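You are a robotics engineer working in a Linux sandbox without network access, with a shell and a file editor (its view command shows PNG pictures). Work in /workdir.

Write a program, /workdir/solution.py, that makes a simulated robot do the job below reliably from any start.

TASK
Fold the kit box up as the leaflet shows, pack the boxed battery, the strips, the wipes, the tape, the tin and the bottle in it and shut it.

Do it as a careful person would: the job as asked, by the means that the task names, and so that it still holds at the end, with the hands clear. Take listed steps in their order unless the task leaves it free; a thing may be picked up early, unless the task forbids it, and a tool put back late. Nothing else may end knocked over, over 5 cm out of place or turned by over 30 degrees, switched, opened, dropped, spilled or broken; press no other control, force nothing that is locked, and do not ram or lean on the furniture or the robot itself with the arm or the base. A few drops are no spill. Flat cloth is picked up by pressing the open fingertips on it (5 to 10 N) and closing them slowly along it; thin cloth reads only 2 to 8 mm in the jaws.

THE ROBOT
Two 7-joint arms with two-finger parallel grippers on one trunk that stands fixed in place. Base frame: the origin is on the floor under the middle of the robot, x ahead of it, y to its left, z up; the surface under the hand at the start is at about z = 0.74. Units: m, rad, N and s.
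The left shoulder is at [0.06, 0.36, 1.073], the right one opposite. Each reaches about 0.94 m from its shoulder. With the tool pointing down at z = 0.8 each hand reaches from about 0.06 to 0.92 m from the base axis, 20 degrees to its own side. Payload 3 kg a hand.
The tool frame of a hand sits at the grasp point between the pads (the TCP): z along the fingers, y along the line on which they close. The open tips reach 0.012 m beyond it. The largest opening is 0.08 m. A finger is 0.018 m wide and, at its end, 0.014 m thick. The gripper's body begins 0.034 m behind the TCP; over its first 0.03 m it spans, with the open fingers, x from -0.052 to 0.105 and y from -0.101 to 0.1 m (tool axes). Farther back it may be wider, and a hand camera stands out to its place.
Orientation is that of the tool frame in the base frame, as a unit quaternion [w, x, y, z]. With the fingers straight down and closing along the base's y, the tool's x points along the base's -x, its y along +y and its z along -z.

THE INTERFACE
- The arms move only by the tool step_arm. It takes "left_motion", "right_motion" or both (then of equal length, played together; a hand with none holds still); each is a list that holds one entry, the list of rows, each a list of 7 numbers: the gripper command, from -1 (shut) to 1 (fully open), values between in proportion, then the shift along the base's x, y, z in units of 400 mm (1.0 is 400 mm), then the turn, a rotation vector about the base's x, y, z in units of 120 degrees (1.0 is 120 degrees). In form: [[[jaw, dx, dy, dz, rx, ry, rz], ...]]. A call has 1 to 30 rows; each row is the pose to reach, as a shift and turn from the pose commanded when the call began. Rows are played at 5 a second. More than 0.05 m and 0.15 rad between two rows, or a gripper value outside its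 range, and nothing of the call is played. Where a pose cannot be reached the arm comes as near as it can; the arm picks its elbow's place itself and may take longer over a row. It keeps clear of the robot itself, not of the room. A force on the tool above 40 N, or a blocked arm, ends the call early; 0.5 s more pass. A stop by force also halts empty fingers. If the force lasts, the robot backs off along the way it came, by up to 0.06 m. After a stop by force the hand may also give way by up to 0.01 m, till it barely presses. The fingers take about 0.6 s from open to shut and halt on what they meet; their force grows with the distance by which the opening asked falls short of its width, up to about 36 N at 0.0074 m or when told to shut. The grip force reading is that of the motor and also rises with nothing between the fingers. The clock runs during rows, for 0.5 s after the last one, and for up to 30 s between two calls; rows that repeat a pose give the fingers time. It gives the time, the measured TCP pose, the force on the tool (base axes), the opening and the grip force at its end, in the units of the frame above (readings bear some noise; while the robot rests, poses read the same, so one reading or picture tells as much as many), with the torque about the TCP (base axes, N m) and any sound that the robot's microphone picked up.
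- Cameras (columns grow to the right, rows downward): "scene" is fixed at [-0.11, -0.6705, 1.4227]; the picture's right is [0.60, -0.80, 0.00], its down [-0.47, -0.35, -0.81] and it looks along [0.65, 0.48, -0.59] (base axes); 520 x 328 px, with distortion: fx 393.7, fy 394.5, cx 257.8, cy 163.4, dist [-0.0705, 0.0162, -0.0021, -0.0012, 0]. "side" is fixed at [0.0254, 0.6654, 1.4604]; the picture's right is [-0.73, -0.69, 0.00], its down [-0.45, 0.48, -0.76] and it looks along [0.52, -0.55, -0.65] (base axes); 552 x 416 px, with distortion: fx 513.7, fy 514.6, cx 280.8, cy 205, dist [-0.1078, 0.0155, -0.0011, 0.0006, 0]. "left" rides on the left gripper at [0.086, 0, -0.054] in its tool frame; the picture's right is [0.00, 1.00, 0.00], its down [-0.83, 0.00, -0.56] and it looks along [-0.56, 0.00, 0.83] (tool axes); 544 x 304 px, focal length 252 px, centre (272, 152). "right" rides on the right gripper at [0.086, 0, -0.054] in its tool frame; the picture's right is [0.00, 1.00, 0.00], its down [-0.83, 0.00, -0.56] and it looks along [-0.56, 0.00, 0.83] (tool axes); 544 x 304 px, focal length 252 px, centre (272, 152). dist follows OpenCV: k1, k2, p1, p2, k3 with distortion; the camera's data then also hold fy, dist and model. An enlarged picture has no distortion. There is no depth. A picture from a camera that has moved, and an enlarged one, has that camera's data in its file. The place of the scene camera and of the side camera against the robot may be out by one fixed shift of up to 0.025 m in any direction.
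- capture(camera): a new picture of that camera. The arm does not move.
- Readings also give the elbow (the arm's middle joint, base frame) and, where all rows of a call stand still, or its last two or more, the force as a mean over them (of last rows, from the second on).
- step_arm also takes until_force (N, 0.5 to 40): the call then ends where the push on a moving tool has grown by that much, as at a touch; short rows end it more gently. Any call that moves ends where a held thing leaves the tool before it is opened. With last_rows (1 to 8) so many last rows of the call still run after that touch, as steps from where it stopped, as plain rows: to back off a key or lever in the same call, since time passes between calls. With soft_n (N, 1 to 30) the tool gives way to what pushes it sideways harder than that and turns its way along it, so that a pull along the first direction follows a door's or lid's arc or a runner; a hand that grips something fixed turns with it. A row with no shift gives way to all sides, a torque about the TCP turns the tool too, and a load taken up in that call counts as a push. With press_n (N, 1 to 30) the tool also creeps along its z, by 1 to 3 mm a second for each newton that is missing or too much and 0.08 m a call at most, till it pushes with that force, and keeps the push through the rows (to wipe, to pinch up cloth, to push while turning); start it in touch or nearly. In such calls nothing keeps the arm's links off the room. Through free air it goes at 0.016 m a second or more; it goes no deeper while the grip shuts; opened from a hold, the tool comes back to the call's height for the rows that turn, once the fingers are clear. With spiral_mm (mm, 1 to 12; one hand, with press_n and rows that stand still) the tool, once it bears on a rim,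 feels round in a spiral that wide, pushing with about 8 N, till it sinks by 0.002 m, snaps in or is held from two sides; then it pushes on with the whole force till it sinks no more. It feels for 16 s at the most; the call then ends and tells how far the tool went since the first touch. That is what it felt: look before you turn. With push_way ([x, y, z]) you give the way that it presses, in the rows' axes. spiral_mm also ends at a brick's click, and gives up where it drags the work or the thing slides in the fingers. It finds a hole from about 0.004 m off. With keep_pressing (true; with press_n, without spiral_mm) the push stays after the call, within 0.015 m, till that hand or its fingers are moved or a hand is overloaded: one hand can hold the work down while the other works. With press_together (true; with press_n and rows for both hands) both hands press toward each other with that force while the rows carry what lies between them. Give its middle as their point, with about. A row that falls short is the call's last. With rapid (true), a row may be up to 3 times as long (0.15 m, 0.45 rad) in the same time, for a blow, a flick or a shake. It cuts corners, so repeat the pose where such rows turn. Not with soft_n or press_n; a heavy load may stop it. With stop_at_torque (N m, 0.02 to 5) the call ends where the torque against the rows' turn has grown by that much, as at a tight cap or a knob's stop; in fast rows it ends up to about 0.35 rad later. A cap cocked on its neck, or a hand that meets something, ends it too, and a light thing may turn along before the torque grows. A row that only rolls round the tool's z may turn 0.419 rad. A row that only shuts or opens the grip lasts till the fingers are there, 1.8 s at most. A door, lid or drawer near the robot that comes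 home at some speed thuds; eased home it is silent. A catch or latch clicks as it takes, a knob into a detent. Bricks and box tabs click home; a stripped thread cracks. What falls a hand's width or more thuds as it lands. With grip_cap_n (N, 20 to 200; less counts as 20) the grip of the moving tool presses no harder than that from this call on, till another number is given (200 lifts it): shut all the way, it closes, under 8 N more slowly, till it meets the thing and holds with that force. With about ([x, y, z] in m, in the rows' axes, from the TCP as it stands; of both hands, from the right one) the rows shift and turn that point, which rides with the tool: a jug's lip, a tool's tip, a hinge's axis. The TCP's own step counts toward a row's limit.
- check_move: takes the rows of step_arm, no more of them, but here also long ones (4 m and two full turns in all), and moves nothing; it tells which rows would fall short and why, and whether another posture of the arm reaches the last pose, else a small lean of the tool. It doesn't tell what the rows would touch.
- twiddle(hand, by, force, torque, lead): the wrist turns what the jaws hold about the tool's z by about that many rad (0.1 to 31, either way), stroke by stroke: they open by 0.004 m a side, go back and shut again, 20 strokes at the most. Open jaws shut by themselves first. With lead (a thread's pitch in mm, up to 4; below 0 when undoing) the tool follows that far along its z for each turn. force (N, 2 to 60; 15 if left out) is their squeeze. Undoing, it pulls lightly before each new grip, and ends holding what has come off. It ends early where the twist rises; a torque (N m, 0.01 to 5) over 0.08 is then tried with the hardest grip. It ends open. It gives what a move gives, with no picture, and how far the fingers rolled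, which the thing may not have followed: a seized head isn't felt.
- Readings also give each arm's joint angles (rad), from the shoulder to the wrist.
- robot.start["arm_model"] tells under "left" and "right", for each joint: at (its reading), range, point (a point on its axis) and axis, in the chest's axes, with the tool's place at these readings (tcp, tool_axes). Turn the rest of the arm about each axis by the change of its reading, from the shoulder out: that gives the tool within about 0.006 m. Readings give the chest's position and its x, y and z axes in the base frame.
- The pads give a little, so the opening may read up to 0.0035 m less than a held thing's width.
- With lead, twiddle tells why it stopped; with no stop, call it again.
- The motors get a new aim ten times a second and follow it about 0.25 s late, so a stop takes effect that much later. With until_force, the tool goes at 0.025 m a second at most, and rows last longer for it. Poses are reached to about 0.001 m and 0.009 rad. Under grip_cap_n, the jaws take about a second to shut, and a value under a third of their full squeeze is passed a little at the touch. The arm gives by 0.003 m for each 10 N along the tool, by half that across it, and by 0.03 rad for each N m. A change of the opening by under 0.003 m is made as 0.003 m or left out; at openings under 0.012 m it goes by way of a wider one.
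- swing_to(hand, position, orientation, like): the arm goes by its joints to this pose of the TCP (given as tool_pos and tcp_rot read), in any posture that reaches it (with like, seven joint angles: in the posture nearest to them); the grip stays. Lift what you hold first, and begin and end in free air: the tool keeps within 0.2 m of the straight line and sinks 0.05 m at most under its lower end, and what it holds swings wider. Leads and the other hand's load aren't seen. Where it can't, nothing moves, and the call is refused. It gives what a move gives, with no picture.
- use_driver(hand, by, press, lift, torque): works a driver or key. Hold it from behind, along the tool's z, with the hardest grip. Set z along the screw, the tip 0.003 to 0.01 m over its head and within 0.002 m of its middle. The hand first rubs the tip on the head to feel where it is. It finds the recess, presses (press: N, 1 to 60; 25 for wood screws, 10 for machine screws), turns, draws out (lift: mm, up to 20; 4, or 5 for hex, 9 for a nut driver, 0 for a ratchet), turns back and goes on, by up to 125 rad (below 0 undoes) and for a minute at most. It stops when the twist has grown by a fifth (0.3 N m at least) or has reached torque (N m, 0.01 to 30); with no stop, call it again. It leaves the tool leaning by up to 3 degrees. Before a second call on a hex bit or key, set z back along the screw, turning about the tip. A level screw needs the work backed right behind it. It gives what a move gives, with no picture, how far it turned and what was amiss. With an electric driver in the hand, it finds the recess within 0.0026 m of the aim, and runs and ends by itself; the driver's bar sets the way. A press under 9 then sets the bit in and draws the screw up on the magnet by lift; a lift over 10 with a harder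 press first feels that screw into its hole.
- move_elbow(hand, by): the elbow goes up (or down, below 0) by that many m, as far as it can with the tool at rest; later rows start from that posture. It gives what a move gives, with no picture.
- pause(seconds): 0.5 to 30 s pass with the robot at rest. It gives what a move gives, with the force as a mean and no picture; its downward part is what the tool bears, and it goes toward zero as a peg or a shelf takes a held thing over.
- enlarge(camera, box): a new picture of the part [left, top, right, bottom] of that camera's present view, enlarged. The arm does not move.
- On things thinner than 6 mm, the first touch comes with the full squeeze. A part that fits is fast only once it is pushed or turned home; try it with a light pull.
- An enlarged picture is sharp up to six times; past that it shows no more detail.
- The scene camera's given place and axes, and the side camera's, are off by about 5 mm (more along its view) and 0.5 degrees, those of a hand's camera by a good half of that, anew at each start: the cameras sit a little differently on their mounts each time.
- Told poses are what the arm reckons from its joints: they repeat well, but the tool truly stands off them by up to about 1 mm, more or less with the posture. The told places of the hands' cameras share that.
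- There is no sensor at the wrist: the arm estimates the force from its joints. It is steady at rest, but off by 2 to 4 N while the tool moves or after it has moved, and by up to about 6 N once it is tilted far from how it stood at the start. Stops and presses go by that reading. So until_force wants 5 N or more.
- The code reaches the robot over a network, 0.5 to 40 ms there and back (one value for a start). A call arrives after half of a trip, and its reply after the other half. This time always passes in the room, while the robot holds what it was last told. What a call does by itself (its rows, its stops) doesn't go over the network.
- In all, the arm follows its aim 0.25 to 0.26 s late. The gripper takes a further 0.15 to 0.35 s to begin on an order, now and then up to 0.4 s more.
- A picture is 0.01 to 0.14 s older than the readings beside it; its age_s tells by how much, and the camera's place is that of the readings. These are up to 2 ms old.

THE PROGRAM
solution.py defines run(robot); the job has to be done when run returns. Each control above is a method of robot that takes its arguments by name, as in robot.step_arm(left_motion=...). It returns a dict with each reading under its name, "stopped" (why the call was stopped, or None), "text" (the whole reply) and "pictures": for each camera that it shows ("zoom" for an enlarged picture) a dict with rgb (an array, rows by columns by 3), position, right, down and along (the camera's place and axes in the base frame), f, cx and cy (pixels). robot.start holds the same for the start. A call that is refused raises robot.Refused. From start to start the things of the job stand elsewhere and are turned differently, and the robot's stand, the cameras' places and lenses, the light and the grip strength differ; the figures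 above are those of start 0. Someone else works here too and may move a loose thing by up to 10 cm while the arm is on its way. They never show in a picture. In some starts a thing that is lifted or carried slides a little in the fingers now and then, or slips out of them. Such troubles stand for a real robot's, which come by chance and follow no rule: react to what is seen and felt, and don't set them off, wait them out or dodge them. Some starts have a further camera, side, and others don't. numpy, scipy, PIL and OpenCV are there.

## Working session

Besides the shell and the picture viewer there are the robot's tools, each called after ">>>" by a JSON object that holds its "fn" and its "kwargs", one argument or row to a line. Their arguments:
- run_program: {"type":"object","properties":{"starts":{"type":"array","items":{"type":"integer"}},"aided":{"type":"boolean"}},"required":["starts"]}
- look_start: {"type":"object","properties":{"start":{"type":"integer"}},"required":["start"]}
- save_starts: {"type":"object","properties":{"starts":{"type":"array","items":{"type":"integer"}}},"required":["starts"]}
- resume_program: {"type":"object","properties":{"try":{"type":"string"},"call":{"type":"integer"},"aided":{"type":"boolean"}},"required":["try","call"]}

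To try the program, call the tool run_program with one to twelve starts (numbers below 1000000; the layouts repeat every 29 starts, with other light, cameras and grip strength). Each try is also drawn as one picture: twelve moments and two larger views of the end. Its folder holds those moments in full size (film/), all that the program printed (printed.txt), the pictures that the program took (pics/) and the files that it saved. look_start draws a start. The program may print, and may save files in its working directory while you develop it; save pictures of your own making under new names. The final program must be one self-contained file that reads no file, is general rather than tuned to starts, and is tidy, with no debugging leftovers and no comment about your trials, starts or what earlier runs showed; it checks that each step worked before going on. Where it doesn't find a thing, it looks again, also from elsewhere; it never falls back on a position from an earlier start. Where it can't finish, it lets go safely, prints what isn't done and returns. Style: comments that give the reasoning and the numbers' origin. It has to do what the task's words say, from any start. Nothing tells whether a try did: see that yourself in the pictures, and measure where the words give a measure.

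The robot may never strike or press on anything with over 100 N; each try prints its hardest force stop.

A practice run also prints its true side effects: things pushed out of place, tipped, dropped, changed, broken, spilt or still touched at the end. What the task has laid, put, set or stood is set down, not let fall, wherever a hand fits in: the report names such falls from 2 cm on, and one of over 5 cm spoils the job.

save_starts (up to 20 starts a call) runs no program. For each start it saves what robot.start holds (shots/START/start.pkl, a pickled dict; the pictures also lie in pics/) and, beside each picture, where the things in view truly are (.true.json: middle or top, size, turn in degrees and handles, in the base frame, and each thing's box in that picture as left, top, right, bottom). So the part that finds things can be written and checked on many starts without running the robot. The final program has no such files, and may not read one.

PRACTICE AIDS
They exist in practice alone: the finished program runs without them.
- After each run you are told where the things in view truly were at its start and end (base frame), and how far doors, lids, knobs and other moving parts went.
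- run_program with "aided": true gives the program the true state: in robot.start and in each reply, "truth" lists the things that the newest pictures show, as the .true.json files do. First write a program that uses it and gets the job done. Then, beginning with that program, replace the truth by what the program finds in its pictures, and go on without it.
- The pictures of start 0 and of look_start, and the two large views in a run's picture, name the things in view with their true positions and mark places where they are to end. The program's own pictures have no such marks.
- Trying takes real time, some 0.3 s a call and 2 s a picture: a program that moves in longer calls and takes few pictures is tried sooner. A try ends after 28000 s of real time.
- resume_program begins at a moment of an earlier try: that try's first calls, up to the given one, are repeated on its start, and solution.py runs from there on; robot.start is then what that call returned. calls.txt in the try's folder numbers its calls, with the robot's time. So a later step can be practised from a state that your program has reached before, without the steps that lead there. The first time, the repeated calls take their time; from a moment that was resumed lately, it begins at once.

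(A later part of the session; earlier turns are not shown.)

```bash
cd /workdir && ls && ls dev && wc -l dev/core.py dev/vision.py dev/things.py dev/plan.py dev/job.py && cat dev/core.py
```

```text
dev
pics
runs
shots
solution.py
start0
tmp
allmock.sh
chunks.py
cm.py
core.py
core_v1.py
data.py
dbg.py
ears.py
f1.py
j1.py
job.py
job_v1.py
job_v2a.py
job_v2b.py
l.sh
last.sh
layouts.py
lg.sh
lib0.py
mk.sh
mock.py
mont.py
ortho.py
overview.py
p.py
packopt.py
packopt2.py
piv.py
plan.py
sv.py
t1.py
t10.py
t11.py
t12.py
t13.py
t14.py
t15.py
t16.py
t17.py
t2.py
t3.py
t4.py
t5.py
t6.py
t7.py
t8.py
t9.py
things.py
tl.py
tt.py
vision.py
x.py
x1.py
x2.py
x3.py
x4.py
x5.py
x6.py
x7.py
xc.py
xc2.py
xw.py
  247 dev/core.py
  255 dev/vision.py
  159 dev/things.py
  127 dev/plan.py
  946 dev/job.py
 1734 total
import collections
import contextlib
import itertools
import re

import cv2
import numpy as np
from scipy.spatial.transform import Rotation

DEG = np.pi / 180
UP = np.array([0.0, 0.0, 1.0])
TIP = np.array([0.0, 0.0, 12.0])
WRIST = 207.0
TABLE = 740.0
CARD = 3.0
HANDS = ('left', 'right')
SHOULDERS = {'left': np.array([60.0, 360.0]), 'right': np.array([60.0, -360.0])}


class Upset(Exception):
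    """Something is not as expected: the hands let go, look again and repeat the step."""


# ---------------------------------------------------------------- geometry

def sin(a):
    return np.sin(a * DEG)


def cos(a):
    return np.cos(a * DEG)


def wrap(a, period=360):
    return (a + period / 2) % period - period / 2


def heading(a):
    return np.array([cos(a), sin(a), 0.0])


def bearing(way):
    return np.arctan2(way[1], way[0]) / DEG


def turn(axis, degrees):
    return cv2.Rodrigues(np.array(axis, float) * degrees * DEG)[0]


def attitude(camera, lean=0.0, toward=0.0):
    """Fingers down, the camera side facing `camera`; the hand's top then leans `toward` (headings, degrees)."""
    x = heading(camera)
    return turn(heading(toward + 90), lean) @ np.column_stack([x, np.cross(-UP, x), -UP])


def block(xs, ys, zs):
    return np.array(list(itertools.product(xs, ys, zs)), float)


class Frame:
    """The box's own axes: u toward the robot, v toward the lid, w up from the table."""

    def __init__(self, x, y, yaw, mirror=False):
        self.origin, self.yaw, self.mirror = np.array([x, y, TABLE]), yaw, mirror
        self.axes = turn(UP, yaw) @ np.diag([-1.0 if mirror else 1.0, 1, 1])
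        self.flip = np.diag([1, -1.0 if mirror else 1.0, 1])

    def point(self, p):
        return self.origin + np.array(p, float) @ self.axes.T

    def local(self, p):
        return (np.array(p, float) - self.origin) @ self.axes

    def way(self, d):
        return [float(a) for a in self.axes @ np.array(d, float)]

    def pose(self, p, R, part=TIP):
        """The TCP pose that puts the tool's point `part` at p."""
        return self.point(np.array(p, float) - R @ np.array(part, float)), self.axes @ R @ self.flip

    def unpose(self, pose, part=TIP):
        R = self.axes.T @ pose[1] @ self.flip
        return self.local(pose[0]) + R @ np.array(part, float), R


# ---------------------------------------------------------------- the hands

def hand_blocks(opening):
    """The hand as blocks (x range, y range, lowest z) in tool axes: fingers, their roots, body, plug box, camera, wrist."""
    gap = opening / 2
    fingers = [(-9, 9, *sorted((s * gap, s * (gap + thick))), z) for s in (1, -1) for thick, z in ((14, 12), (27, -14))]
    return np.array(fingers + [(-31, 31, -101, 101, -34), (-54, -30, -16, 16, -47), (30, 105, -16, 16, -50), (-55, 55, -55, 55, -115)])


def hand_corners(p, R):
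    """Points on the lower edges of the hand whose fingertips are at p."""
    corners = [block((x0, x1), np.linspace(y0, y1, 2 + int((y1 - y0) / 60)), (z,)) for x0, x1, y0, y1, z in hand_blocks(0)]
    return (np.vstack(corners) - TIP) @ R.T + p


def gap_to(points, pose, blocks):
    """How far the points stay from the blocks, which go on upward because the hand comes from above."""
    q = ((points - pose[0]) @ pose[1])[:, None]
    x0, x1, y0, y1, z = blocks.T
    return np.maximum.reduce([x0 - q[..., 0], q[..., 0] - x1, y0 - q[..., 1], q[..., 1] - y1, q[..., 2] - z]).min(initial=500)


def tool_pose(reading, hand):
    w, x, y, z = reading[hand + '_tcp_rot']
    return np.array(reading[hand + '_tool_pos']) * 1000, Rotation.from_quat([x, y, z, w]).as_matrix()


def wrist_roll(hand, pose):
    """The last joint's angle for this pose, counted from the middle of its range, which goes 164 degrees either way."""
    return wrap(bearing(pose[1][:, 0]) - bearing(pose[0][:2] - SHOULDERS[hand]) - (135 if hand == 'left' else 225))


def stretch(hand, pose):
    """How far the wrist is from the shoulder's axis, and how near it may come before the elbow is folded right up."""
    wrist = pose[0] - WRIST * pose[1][:, 2]
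    # Folded up, the arm keeps joint 6 200 mm from the shoulder, and the hand's axis lies 88 mm beyond that joint.
    return np.linalg.norm(wrist[:2] - SHOULDERS[hand]), 88 + np.sqrt(max(204 ** 2 - (wrist[2] - 1073) ** 2, 135 ** 2))


def eased(hand, p, R):
    """The pose, leaning away from the shoulder about the fingertips if it is too near for the arm."""
    reach, least = stretch(hand, (p, R))
    lean = turn(heading(bearing(p[:2] - SHOULDERS[hand]) + 90), np.clip(least - reach, 0, 110) / (WRIST + TIP[2]) / DEG)
    return p + R @ TIP - lean @ R @ TIP, lean @ R


def robot_parts(reading):
    """Convex bodies around the fingers, hands and wrists, to be left out of the pictures."""
    parts = []
    for hand in HANDS:
        (p, R), gap = tool_pose(reading, hand), reading[hand + '_opening'] * 500
        own = [np.vstack([block((-9, 9), (s * gap, s * (gap + 14)), (low,)), block((-9, 9), (s * gap, s * (gap + thick)), (high,))])
               for s in (1, -1) for low, high, thick in ((12, -9, 14), (-6, -36, 27))]
        own += [block((-54, 31), (-102, 102), (-36, -115)), block((-50, 50), (-50, 50), (-115, -260))]
        parts += [corners @ R.T + p for corners in own]
    return parts


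class Arms:
    """Plays poses (base frame; position, rotation and perhaps an opening) and keeps track of what was commanded."""

    def __init__(self, robot):
        self.robot, self.last = robot, robot.start
        self.aim = {hand: self.pose(hand) for hand in HANDS}
        self.jaw = {hand: self.opening(hand) for hand in HANDS}
        self.unsure, self.clicks = set(), 0

    def pose(self, hand):
        return tool_pose(self.last, hand)

    def opening(self, hand):
        return self.last[hand + '_opening'] * 1000

    def force(self, hand):
        return np.array(self.last[hand + '_wrist_force'], float)

    def route(self, hand, poses, opening=None, step=40.0, twist=8.0):
        """Rows through the poses, at most `step` mm and `twist` degrees apart."""
        (p0, R0), rows, jaw = self.aim[hand], [], self.jaw[hand] if opening is None else opening
        for p, R, *more in poses:
            jaw = more[0] if more else jaw
            # A roll may have to go the long way round, to stay within the last joint's range.
            roll = wrap(bearing(R[:, 0]) - bearing(R0[:, 0]))
            if abs(roll) > 30:
                roll += 360 * round((wrist_roll(hand, (p, R)) - wrist_roll(hand, (p0, R0)) - roll) / 360)
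            tilt = Rotation.from_matrix(turn(UP, -roll) @ R @ R0.T).as_rotvec() / DEG
            n = int(max(1, np.ceil(np.linalg.norm(p - p0) / step), np.ceil(np.hypot(roll, np.linalg.norm(tilt)) / twist)))
            for n in (n, 2 * n, 4 * n):
                way = [eased(hand, p0 + (p - p0) * k, turn(UP, roll * k) @ turn(tilt, k) @ R0) for k in np.arange(n + 1) / n]
                if all(np.trace(a[1].T @ b[1]) > 1 + 2 * cos(8.4) for a, b in zip(way, way[1:])):
                    break
            rows += [(*pose, jaw) for pose in way[1:]]
            p0, R0 = p, R
        return rows

    def play(self, routes, may_stop=False, carrying=False, **options):
        """Plays each hand's rows. A stop is an upset, unless it may stop: then the answer tells whether it got through."""
        n, done, slips = max(map(len, routes.values())), 0, 0
        routes = {hand: rows + rows[-1:] * (n - len(rows)) for hand, rows in routes.items()}
        while done < n:
            end, motions = min(n, done + 30), {}
            for hand, rows in routes.items():
                p0, R0 = self.aim[hand]
                motions[hand] = np.array([[np.clip(jaw / 40 - 1, -1, 1), *(p - p0) / 400,
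                                           *Rotation.from_matrix(R @ R0.T).as_rotvec() / (120 * DEG)] for p, R, jaw in rows[done:end]])
                end = min([end, *done + np.flatnonzero(abs(motions[hand][:, 1:]).max(1) > 0.99)])
            self.last = self.robot.step_arm(**{hand + '_motion': [rows[:end - done].tolist()] for hand, rows in motions.items()}, **options)
            self.clicks += sum(line.count('click') for line in self.last['text'].splitlines() if line.startswith('heard'))
            why = self.last['stopped'] or ('out of reach' if 'out of reach' in self.last['text'] else None)
            for hand, rows in routes.items():
                p, R, self.jaw[hand] = rows[end - 1]
                if 'press_n' in options:
                    # The press has crept along its way; the aim lies 1 mm beyond the tool for each 4 N.
                    way = np.array(options['push_way'])
                    p = p + way * (way @ (self.pose(hand)[0] - p) - 0.25 * way @ self.force(hand))
                self.aim[hand] = self.pose(hand) if why else (p, R)
                if why or 'press_n' in options:
                    self.unsure.add(hand)
            if why and 'left the tool' in why and not carrying and slips < 6:
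                # A finger that slides off a panel it pushes reads like a lost load: go on from that row.
                row = re.search(r'row (\d+)', why)
                end, slips = done + (int(row.group(1)) - 1 if row else 0), slips + 1
            elif why and (why == 'out of reach' or not may_stop):
                raise Upset(why)
            elif why:
                return False
            done = end
        return True

    def move(self, hand, *poses, opening=None, step=40.0, twist=8.0, free=False, **options):
        through = self.play({hand: self.route(hand, poses or [self.aim[hand]], opening, step, twist)}, **options)
        if free and through:
            self.resync(hand)
        return through

    def press(self, hand, poses, force, way, **options):
        return self.move(hand, *poses, press_n=force, push_way=way, **options)

    def go(self, poses, **options):
        """Moves through free air with one hand or both, and stands still long enough for a sharp picture."""
        self.play({hand: self.route(hand, way + way[-1:] * 2) for hand, way in poses.items()}, **options)
        for hand in poses:
            self.resync(hand)

    def resync(self, hand):
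        """In free air the tool stands where it is commanded, which a press or a stop has left unknown."""
        if hand in self.unsure or np.linalg.norm(self.pose(hand)[0] - self.aim[hand][0]) > 1.5:
            self.aim[hand] = self.pose(hand)
            self.unsure.discard(hand)

    def unwind(self, hand):
        """Near the trunk the shoulder's first and third joints wind up against each other, which costs reach later."""
        joints = self.last[hand + '_joint angles']
        if abs(joints[2]) > 1.3:
            with contextlib.suppress(self.robot.Refused):
                self.last = self.robot.swing_to(hand=hand, position=self.last[hand + '_tool_pos'], orientation=self.last[hand + '_tcp_rot'],
                                                like=[0.6, -0.3, 0, joints[3], 0, 1.0, 0.6])
                log('   unwound', hand, np.round(joints, 1), np.round(self.last[hand + '_joint angles'], 1))  # DEV
                self.aim[hand] = self.pose(hand)

    def pause(self, seconds):
        self.last = self.robot.pause(seconds=seconds)
```

```bash
cd /workdir && sed -n 1,330p dev/job.py
```

```text
# ---------------------------------------------------------------- the job

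# Fingertips, attitude and opening of each hand for the first looks. The cameras face three ways, which shows their
# errors on the mounts, and the fingers hide other parts of the table when open than when shut.
SURVEY = (((380, 260, 1140), (180, 12, 0), (380, -300, 1140), (180, 12, 0), 80),
          ((380, 260, 1140), (180, 12, 0), (380, -300, 1140), (180, 12, 0), 0),
          ((520, 170, 1080), (90, 0, 0), (520, -230, 1080), (270, 0, 0), 0),
          ((720, 300, 1090), (20, 15, 200), (720, -350, 1090), (340, 15, 160), 80))
SECOND_LOOK = (((620, 380, 1090), (180, 10, 0), (620, -430, 1090), (180, 10, 0), 80),
               ((480, 420, 1060), (90, 20, 270), (480, -480, 1060), (270, 20, 90), 80),
               ((780, 330, 1090), (90, 10, 270), (780, -380, 1090), (270, 10, 90), 80))
# Where each item goes (u, v, heading of its length): one layer, with 6 mm around it and the fingers as it is set
# down in this order, and clear of where the wings and the flap come in.
SLOTS = {'battery': (-40, -26, 0), 'strips': (-5, 40, 90), 'wipes': (50, 5, 0),
         'tape': (53, -47, 90), 'tin': (54, 54, 90), 'bottle': (-60, 40, 90)}
# The fingertips take an item 7 mm above its foot, which puts the pads on the middle of its sides.
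GRIP_HEIGHT = 7.0
Grasp = collections.namedtuple('Grasp', 'cost hand R width opening plain')


def on_chain(front, top, inner, r):
    """The point on the inner wall's outside that lies r from its crease, with the three creases at these angles."""
    def along(a):
        return np.array([0, -cos(a), sin(a)])
    slope = front + top + inner
    return [0, -89, 1.5] + 50 * along(front) + 7 * along(front + top) + r * along(slope) + 1.5 * along(slope - 90)


class Job:
    """F is the hand at the box's front wall, B the one at its lid. Places are in the box's axes unless said otherwise."""

    def __init__(self, robot):
        self.robot, self.arms = robot, Arms(robot)
        self.mounts = {hand: np.zeros(6) for hand in HANDS}
        self.folds, self.items, self.held, self.done = {}, {}, {}, []
        self.attempt, self.misses = 0, []

    # ------------------------------------------------------------ looking

    def view(self, hand):
        picture = self.robot.capture(camera=hand)['pictures'][hand]
        keep(self, picture, hand)  # DEV
        return View(picture, hand, self.mounts[hand], robot_parts(self.arms.last))

    def look_round(self, stations):
        views = []
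        for left, left_attitude, right, right_attitude, opening in stations:
            ways = {}
            for hand, p, angles in (('left', left, left_attitude), ('right', right, right_attitude)):
                q, Q = self.arms.aim[hand]
                # Each new attempt looks from a little elsewhere.
                p = p + heading(100 * self.attempt) * 35 * (self.attempt > 0)
                ways[hand] = [(np.r_[q[:2], max(q[2], 1060)], Q), (p, attitude(*angles), opening)]
            self.arms.go(ways)
            views += [self.view(hand) for hand in HANDS]
        return views

    def survey(self):
        """Finds the blank, and by its known outline the cameras' errors; then the table's edge, the leaflet and the items."""
        views = self.look_round(SURVEY)
        fit = fit_box(views[:4], search_box(views[:4], Frame(500, 0, 0), {}, range(0, 360, 6)), {}, {})
        mounts = {hand: np.zeros(6) for hand in HANDS}
        fit = fit_box(views, fit.place, {}, {}, mounts, (8, 4, 3, 3))
        log('survey', fit.share, mounts)  # DEV
        if fit.share < 0.85:
            raise Upset('the blank is not seen at one place in all the pictures')
        mirror = abs(wrap(fit.place.yaw)) < 90
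        self.mounts, self.box = mounts, Frame(*fit.place.origin[:2], fit.place.yaw, mirror)
        self.F, self.B = HANDS[::-1] if mirror else HANDS
        self.edge, self.leaflet = find_table_edge(views, self.box), find_leaflet(views, self.box)
        if self.leaflet is None:
            raise Upset('the leaflet is not seen')
        self.find_items(views, ITEMS)
        if len(self.items) < len(ITEMS):
            views += self.look_round(SECOND_LOOK)
            self.find_items(views, ITEMS)
        self.clutter = find_clutter(views, self.box, self.leaflet, self.edge, self.items)
        # Between the outermost things that lie on it, there is surely table.
        ys = [spot.middle[1] for spot in self.items.values()] + list(self.box.point([(0, -190, 0), (0, 300, 0)])[:, 1])
        self.span = min(ys) - 10, max(ys) + 10
        log('edge', np.round(self.edge, 2), 'leaflet', self.leaflet.middle.round(), 'clutter', len(self.clutter) // 3, {n: s.middle[:2].round().tolist() for n, s in self.items.items()})  # DEV
        # A close look tells a camera's shift on its mount from its turn.
        self.arms.go({hand: [(np.array([480.0, y, 1060]), attitude(180))] for hand, y in zip(HANDS, (250, -250))})
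        self.hover({self.F: ((40, -110), attitude(0), 0), self.B: ((40, 230), attitude(0), 0)})
        views, mounts = views[:8] + [self.view(hand) for hand in HANDS], dict(mounts)
        fit = fit_box(views, self.box, {}, {}, mounts, (6, 4, 3))
        log('survey', fit.share, mounts)  # DEV
        if fit.share > 0.93:
            self.mounts, self.box = mounts, fit.place

    def find_items(self, views, names, radius=np.inf):
        """Notes where the pictures show these items on the table; answers with those that they don't show."""
        missing = []
        for name in names:
            def possible(p):
                near = name not in self.items or np.linalg.norm(p - self.items[name].middle) < radius
                return near and p[0] > self.edge[0] + self.edge[1] * p[1] - 10 and self.leaflet.gap(p) > 10
            spot = agree(views, name, TABLE, possible)
            if spot:
                in_tray = (abs(self.box.local(spot.middle)[:2]) < (106, 89)).all()
                self.items[name] = spot._replace(middle=spot.middle + UP * CARD * in_tray)
            else:
                missing.append(name)
        return missing

    def loose(self):
        return {name: spot for name, spot in self.items.items() if name not in self.done}

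    def stand_back(self):
        """Both hands go up to where their cameras, between them, see all of the box."""
        ways = {}
        for hand, v in ((self.F, -110), (self.B, 230)):
            p, R = self.tip(hand)
            ways[hand] = [self.box.pose([p[0], p[1], max(p[2], self.top() + 40)], R), self.box.pose([100, v, 260], attitude(0, 12, 180)) + (0,)]
        self.arms.go(ways)
        for hand in HANDS:
            self.arms.unwind(hand)

    def inspect(self, *guesses):
        """Measures the box's place and folds. Each guess names folds that may have changed, and what they may be now."""
        self.stand_back()
        views, unsure = [self.view(hand) for hand in HANDS], {name for guess in guesses for name in guess}
        slack = {**dict.fromkeys(self.folds, 1.5), **dict.fromkeys(unsure, 30)}
        for far in (False, True):
            fits, place = [], self.box
            for guess in guesses or ({},):
                folds = {**self.folds, **guess}
                for span in (40, 10) if far else ():
                    place = search_box(views, place, folds, place.yaw + np.linspace(-span, span, 17))
                fits.append(fit_box(views, place, folds, slack))
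            fit = min(fits, key=lambda f: f.misfit)
            seen(self, 'inspect', fit, views)  # DEV
            if fit.share > 0.8 and fit.unsure < 1.5:
                self.box = fit.place
                self.folds.update({name: fit.folds[name] for name in unsure})
                self.find_items(views, self.loose(), 130)
                return views
        raise Upset('the box is not seen as it should be')

    def check(self, *hands):
        """A look from where the hands are now, to be sure that the box still lies there, and to the millimetre."""
        views = [self.view(hand) for hand in hands or HANDS]
        fit = fit_box(views, self.box, self.folds, {name: 1 for name in self.folds}, reaches=(12, 6, 4, 3), off=3)
        seen(self, 'check', fit, views)  # DEV
        if fit.share < 0.55:
            raise Upset('the box has moved')
        self.box = fit.place
        return views

    # ------------------------------------------------------------ simple moves

    def tip(self, hand, part=TIP):
        return self.box.unpose(self.arms.aim[hand], part)

    def top(self):
        """The height of the box's highest point, with the walls' 53 mm as the least."""
        return max(53, box_points(self.box, self.folds)[:, 2].max() - TABLE)

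    def lift(self, hand, height=90):
        p, R = self.tip(hand)
        self.arms.move(hand, self.box.pose([p[0], p[1], max(p[2], height)], R), free=True)

    def hover(self, goals, height=None):
        """Brings each hand over its goal (place, attitude, opening), by way of a height that clears the box."""
        ways, height = {}, height or self.top() + 37
        for hand, (p, R, opening) in goals.items():
            q, Q = self.tip(hand)
            ways[hand] = [self.box.pose([q[0], q[1], max(q[2], height)], Q), self.box.pose([p[0], p[1], height], R) + (opening,)]
        self.arms.go(ways)

    def descend(self, hand, p, R, part=TIP):
        """At 90 mm/s, so that meeting something unforeseen ends in a moderate force."""
        self.arms.move(hand, self.box.pose(p, R, part), step=18, free=True)

    def touch(self, hand, p, R, part=TIP, deeper=3.0):
        """Feels down for the card at p and answers with its height. The force reading may jump as a move begins."""
        for _ in range(3):
            through = self.arms.move(hand, self.box.pose(p - UP * deeper, R, part), step=1.5, until_force=7, may_stop=True)
            height = self.box.unpose(self.arms.pose(hand), part)[0][2]
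            if through or height < p[2] + 1.5:
                break
        if abs(height - p[2]) > 3:
            raise Upset('the card is not felt where it should be')
        self.arms.aim[hand] = self.box.pose([p[0], p[1], height], R, part)
        return height

    def bear(self, hand, force):
        self.arms.press(hand, [self.arms.aim[hand]] * 3, force, [0, 0, -1], keep_pressing=True, may_stop=True)
        self.hold_force = force

    def hold(self, hand, u, v, R, force=25):
        """Pins the card to the table with the shut fingers, and goes on pressing."""
        self.hover({hand: ((u, v), R, 0)})
        p = np.array([u, v, CARD + (block((-9, 9), (-13, 13), (0,)) @ R[2]).max()])
        self.descend(hand, p + UP * 5, R)
        self.touch(hand, p, R)
        self.bear(hand, force)

    def hold_for(self, holder, u, v, R, force, hand, p, Q, opening=0):
        """One hand pins the box while the other waits over its work at p; both look before and after."""
        self.hover({holder: ((u, v), R, 0), hand: (p, Q, opening)})
        self.check()
        self.hold(holder, u, v, R, force)
        self.check(hand)

    # ------------------------------------------------------------ folding

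    def meet_edge(self, hand, holder, edge, out, R, part, push):
        """Sets the side of the shut fingers against a flat panel's edge, hard enough to lift it by friction."""
        arms, at, o = self.arms, self.box.pose, heading(out)
        # The arm's height is unsure by 1 mm and the card is 3 mm thick, so its top is felt first, where table bears it.
        overhang = self.on_table(edge) < -15
        gauge = edge - o * (-12 if overhang else 9 + np.clip(4 - self.on_table(edge), 0, 20))
        # The hand goes across low down, where its wrist passes under the other arm.
        p, Q = self.tip(hand, part)
        arms.go({hand: [at([p[0], p[1], 30], Q, part), at(gauge + UP * 30, R, part)]})
        self.descend(hand, gauge + UP * 7, R, part)
        top = 0 if overhang else self.touch(hand, gauge + UP * CARD, R, part)
        arms.move(hand, at(gauge + UP * (top + 3), R, part), at(edge + o * 5 + UP * (top + 3), R, part), step=8)
        arms.move(hand, *[at(edge + o * 5 + UP * (top - d), R, part) for d in (0, 1, 1.6, 2.2)], may_stop=True)
        show(self, f'down {top:.1f}', hand)  # DEV
        if arms.force(holder)[2] < 0.5 * self.hold_force:
            self.bear(holder, self.hold_force)
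        arms.move(hand, at(edge - o * 0.5 + UP * (top - 2.2), R, part), step=2, may_stop=True)
        # The press overshoots by a share of what is missing, so it is built up in steps.
        for force in np.linspace(8, push, 2 + (push > 15)):
            arms.press(hand, [arms.aim[hand]] * 4, force, self.box.way(-o))
        show(self, 'preload', hand, holder)  # DEV
        return top - 2.2

    def on_table(self, p):
        x, y, _ = self.box.point(p)
        return x - self.edge[0] - self.edge[1] * y

    def fold_panel(self, name, hand, holder, crease, aside, length, camera, angle, lean=0):
        """Lifts a flat panel by its edge and pushes it over to `angle`; held there for 6 s, it stays at 0.6 of that.

        The hard pushes go through `crease`, in line with the holder, or they would spin the box. The last part is
        done `aside` from there, where the two hands can pass each other.
        """
        arms, at, out = self.arms, self.box.pose, PANELS[name][2]
        crease, o, R, way = np.r_[crease, 0.0], heading(out), attitude(camera), self.box.way(-heading(out))
        part, now = TIP + np.array([9, 13, 0]) * np.round(R.T @ -o), self.folds.get(name, 0)

        def rise(p, a, start):
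            return at(p + UP * length * (sin(a) - sin(start)) - o * length * (cos(start) - cos(a)), R, part)

        if now < 9:
            # The crease takes up to 6.5 N at the edge, and friction gives half of the push. That carries the edge to
            # 32 degrees, from where it springs back to 12 mm above the table: enough for the finger's side.
            push = 22 if name == 'flap' else 16 if name == 'near wing' else 20
            low = self.meet_edge(hand, holder, crease + o * length, out, R, part, push)
            p = self.tip(hand, part)[0]
            arms.press(hand, [rise(p, a, 0) for a in [*np.arange(1, 10, 1.25), *range(10, 33, 2)] + [32] * 6], push, way)
            show(self, 'lifted', hand)  # DEV
            q = self.box.unpose(arms.pose(hand), part)[0]
            give = (q - crease) @ o - np.sqrt(max(length ** 2 - (q[2] - low) ** 2, 0))
            if abs(give) > 14:
                raise Upset(f'the {name} did not come up')
            crease, now = crease + o * (give + 1), 12
            clear = crease + o * (length + 7) + UP * (q[2] + 8)
            arms.move(hand, at(q + o * 3 + UP * 8, R, part), at(clear, R, part), at(clear + aside, R, part), step=20, free=True)
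        else:
            self.hover({hand: (crease + aside + o * (length * cos(min(now, 85)) + 22), R, 0)}, 60)
        crease = crease + aside
        p = crease + o * (length * cos(min(now, 85)) + 3.5) + UP * max(2.5, length * sin(now) - 12)
        arms.move(hand, at(p + o * 3, R, part), at(p, R, part), step=15, may_stop=True)
        if now < 50:
            arms.press(hand, [rise(p, a, now) for a in [now] * 5 + [*np.arange(now + 2, 61, 3)]], 10, way)
        show(self, '58', hand)  # DEV
        # Up to the vertical the edge rests on the finger's side; beyond it the finger's corner bears 12 mm from the edge.
        r = length - 12
        arc = [at(crease + o * (length * cos(a) + 1.5) + UP * (length * sin(a) - 11.5), R, part) for a in (68, 76, 84) if a > now - 4]
        over = [at(crease + o * (r * cos(a) + 1.5 * sin(a)) + UP * (1.5 + r * sin(a) - 1.5 * cos(a)),
                   attitude(camera, lean * min(1, (a - 92) / 40), out), part) for a in np.linspace(92, angle, int((angle - 92) / 8) + 1)]
        arms.move(hand, *arc, *over)
        show(self, 'folded', hand)  # DEV
        arms.pause(6)
        arms.move(hand, *over[-2::-2], at(crease + o * 20 + UP * r, R, part), free=True)
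        self.folds[name] = 0.58 * angle

    def measure(self, name):
        """A panel that stands upright shows little of its outline and may read too high: it never rests beyond the forecast."""
        forecast = self.folds.get(name, 0)
        # Pushed far over, a side bends its ears back against the flat front and back walls.
        ears = [ear for ear, panel in PANELS.items() if panel[0] == name]
        self.inspect(*[{name: a, **dict.fromkeys(ears, -10 * (a > 70))} for a in (forecast, 45, 15, 0)])
        if forecast > 70:
            self.folds[name] = min(self.folds[name], forecast)

    def expect(self, name, least):
        self.measure(name)
        if self.folds[name] < least:
            raise Upset(f'the {name} stands at {self.folds[name]:.0f} degrees')

    def fold_side(self, name):
        """A side has to rest upright: if it leans out, its ears stand too high for the inner wall to pass over them."""
        s = 1 if 'near' in name else -1
        # The near side is folded by the hand that it points to, so that the arms don't cross.
        t = -1 if s > 0 and (self.box.axes[1, 0] > 0) ^ (self.F == 'left') ^ (len(self.misses) % 2 == 1) else 1
        hand, holder = (self.F, self.B)[::t]
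        if self.folds.get(name, 0) < 72:
            R = attitude(0, 25, 155 * t) if s > 0 else attitude(0, 19, 90)
            self.hold_for(holder, -40 * s, 47 * t, R, 27, hand, (s * 166, -70 * t), attitude(0))
            self.fold_panel(name, hand, holder, (s * 106.5, 34 * t), np.array([0, -104 * t, 0]), 50, 0, 155, 15)
            self.expect(name, 72)

    def fold_ear(self, name):
        """Pinches an ear and turns it about its crease: a finger's push would bend the side instead."""
        su, sv = 1 if 'near' in name else -1, 1 if 'back' in name else -1
        arms, (hand, holder) = self.arms, (self.B, self.F)[::sv]
        tilt, start = turn([0, 1, 0], su * 3), self.folds.get(name, 0)

        def grip(a, height=31):
            spin = tilt @ turn(UP, su * sv * a)
            return [su * 106.5, sv * 85.7, 1.5] + spin @ [0, sv * 38, height], spin @ R

        def sweep(angles):
            arms.move(hand, *[self.box.pose(*grip(a)) for a in angles])

        # Of the two ways to face the ear, the wrist has room for the whole turn in one.
        R = attitude(-90 * su * sv)
        if abs(wrist_roll(hand, self.box.pose(*grip(77)))) > 90:
            R = attitude(90 * su * sv)
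        if arms.force(holder)[2] > 12 and self.tip(holder)[0][2] < 12:
            self.hover({hand: (*grip(start), 40)}, 75)
            self.check(hand)
        else:
```

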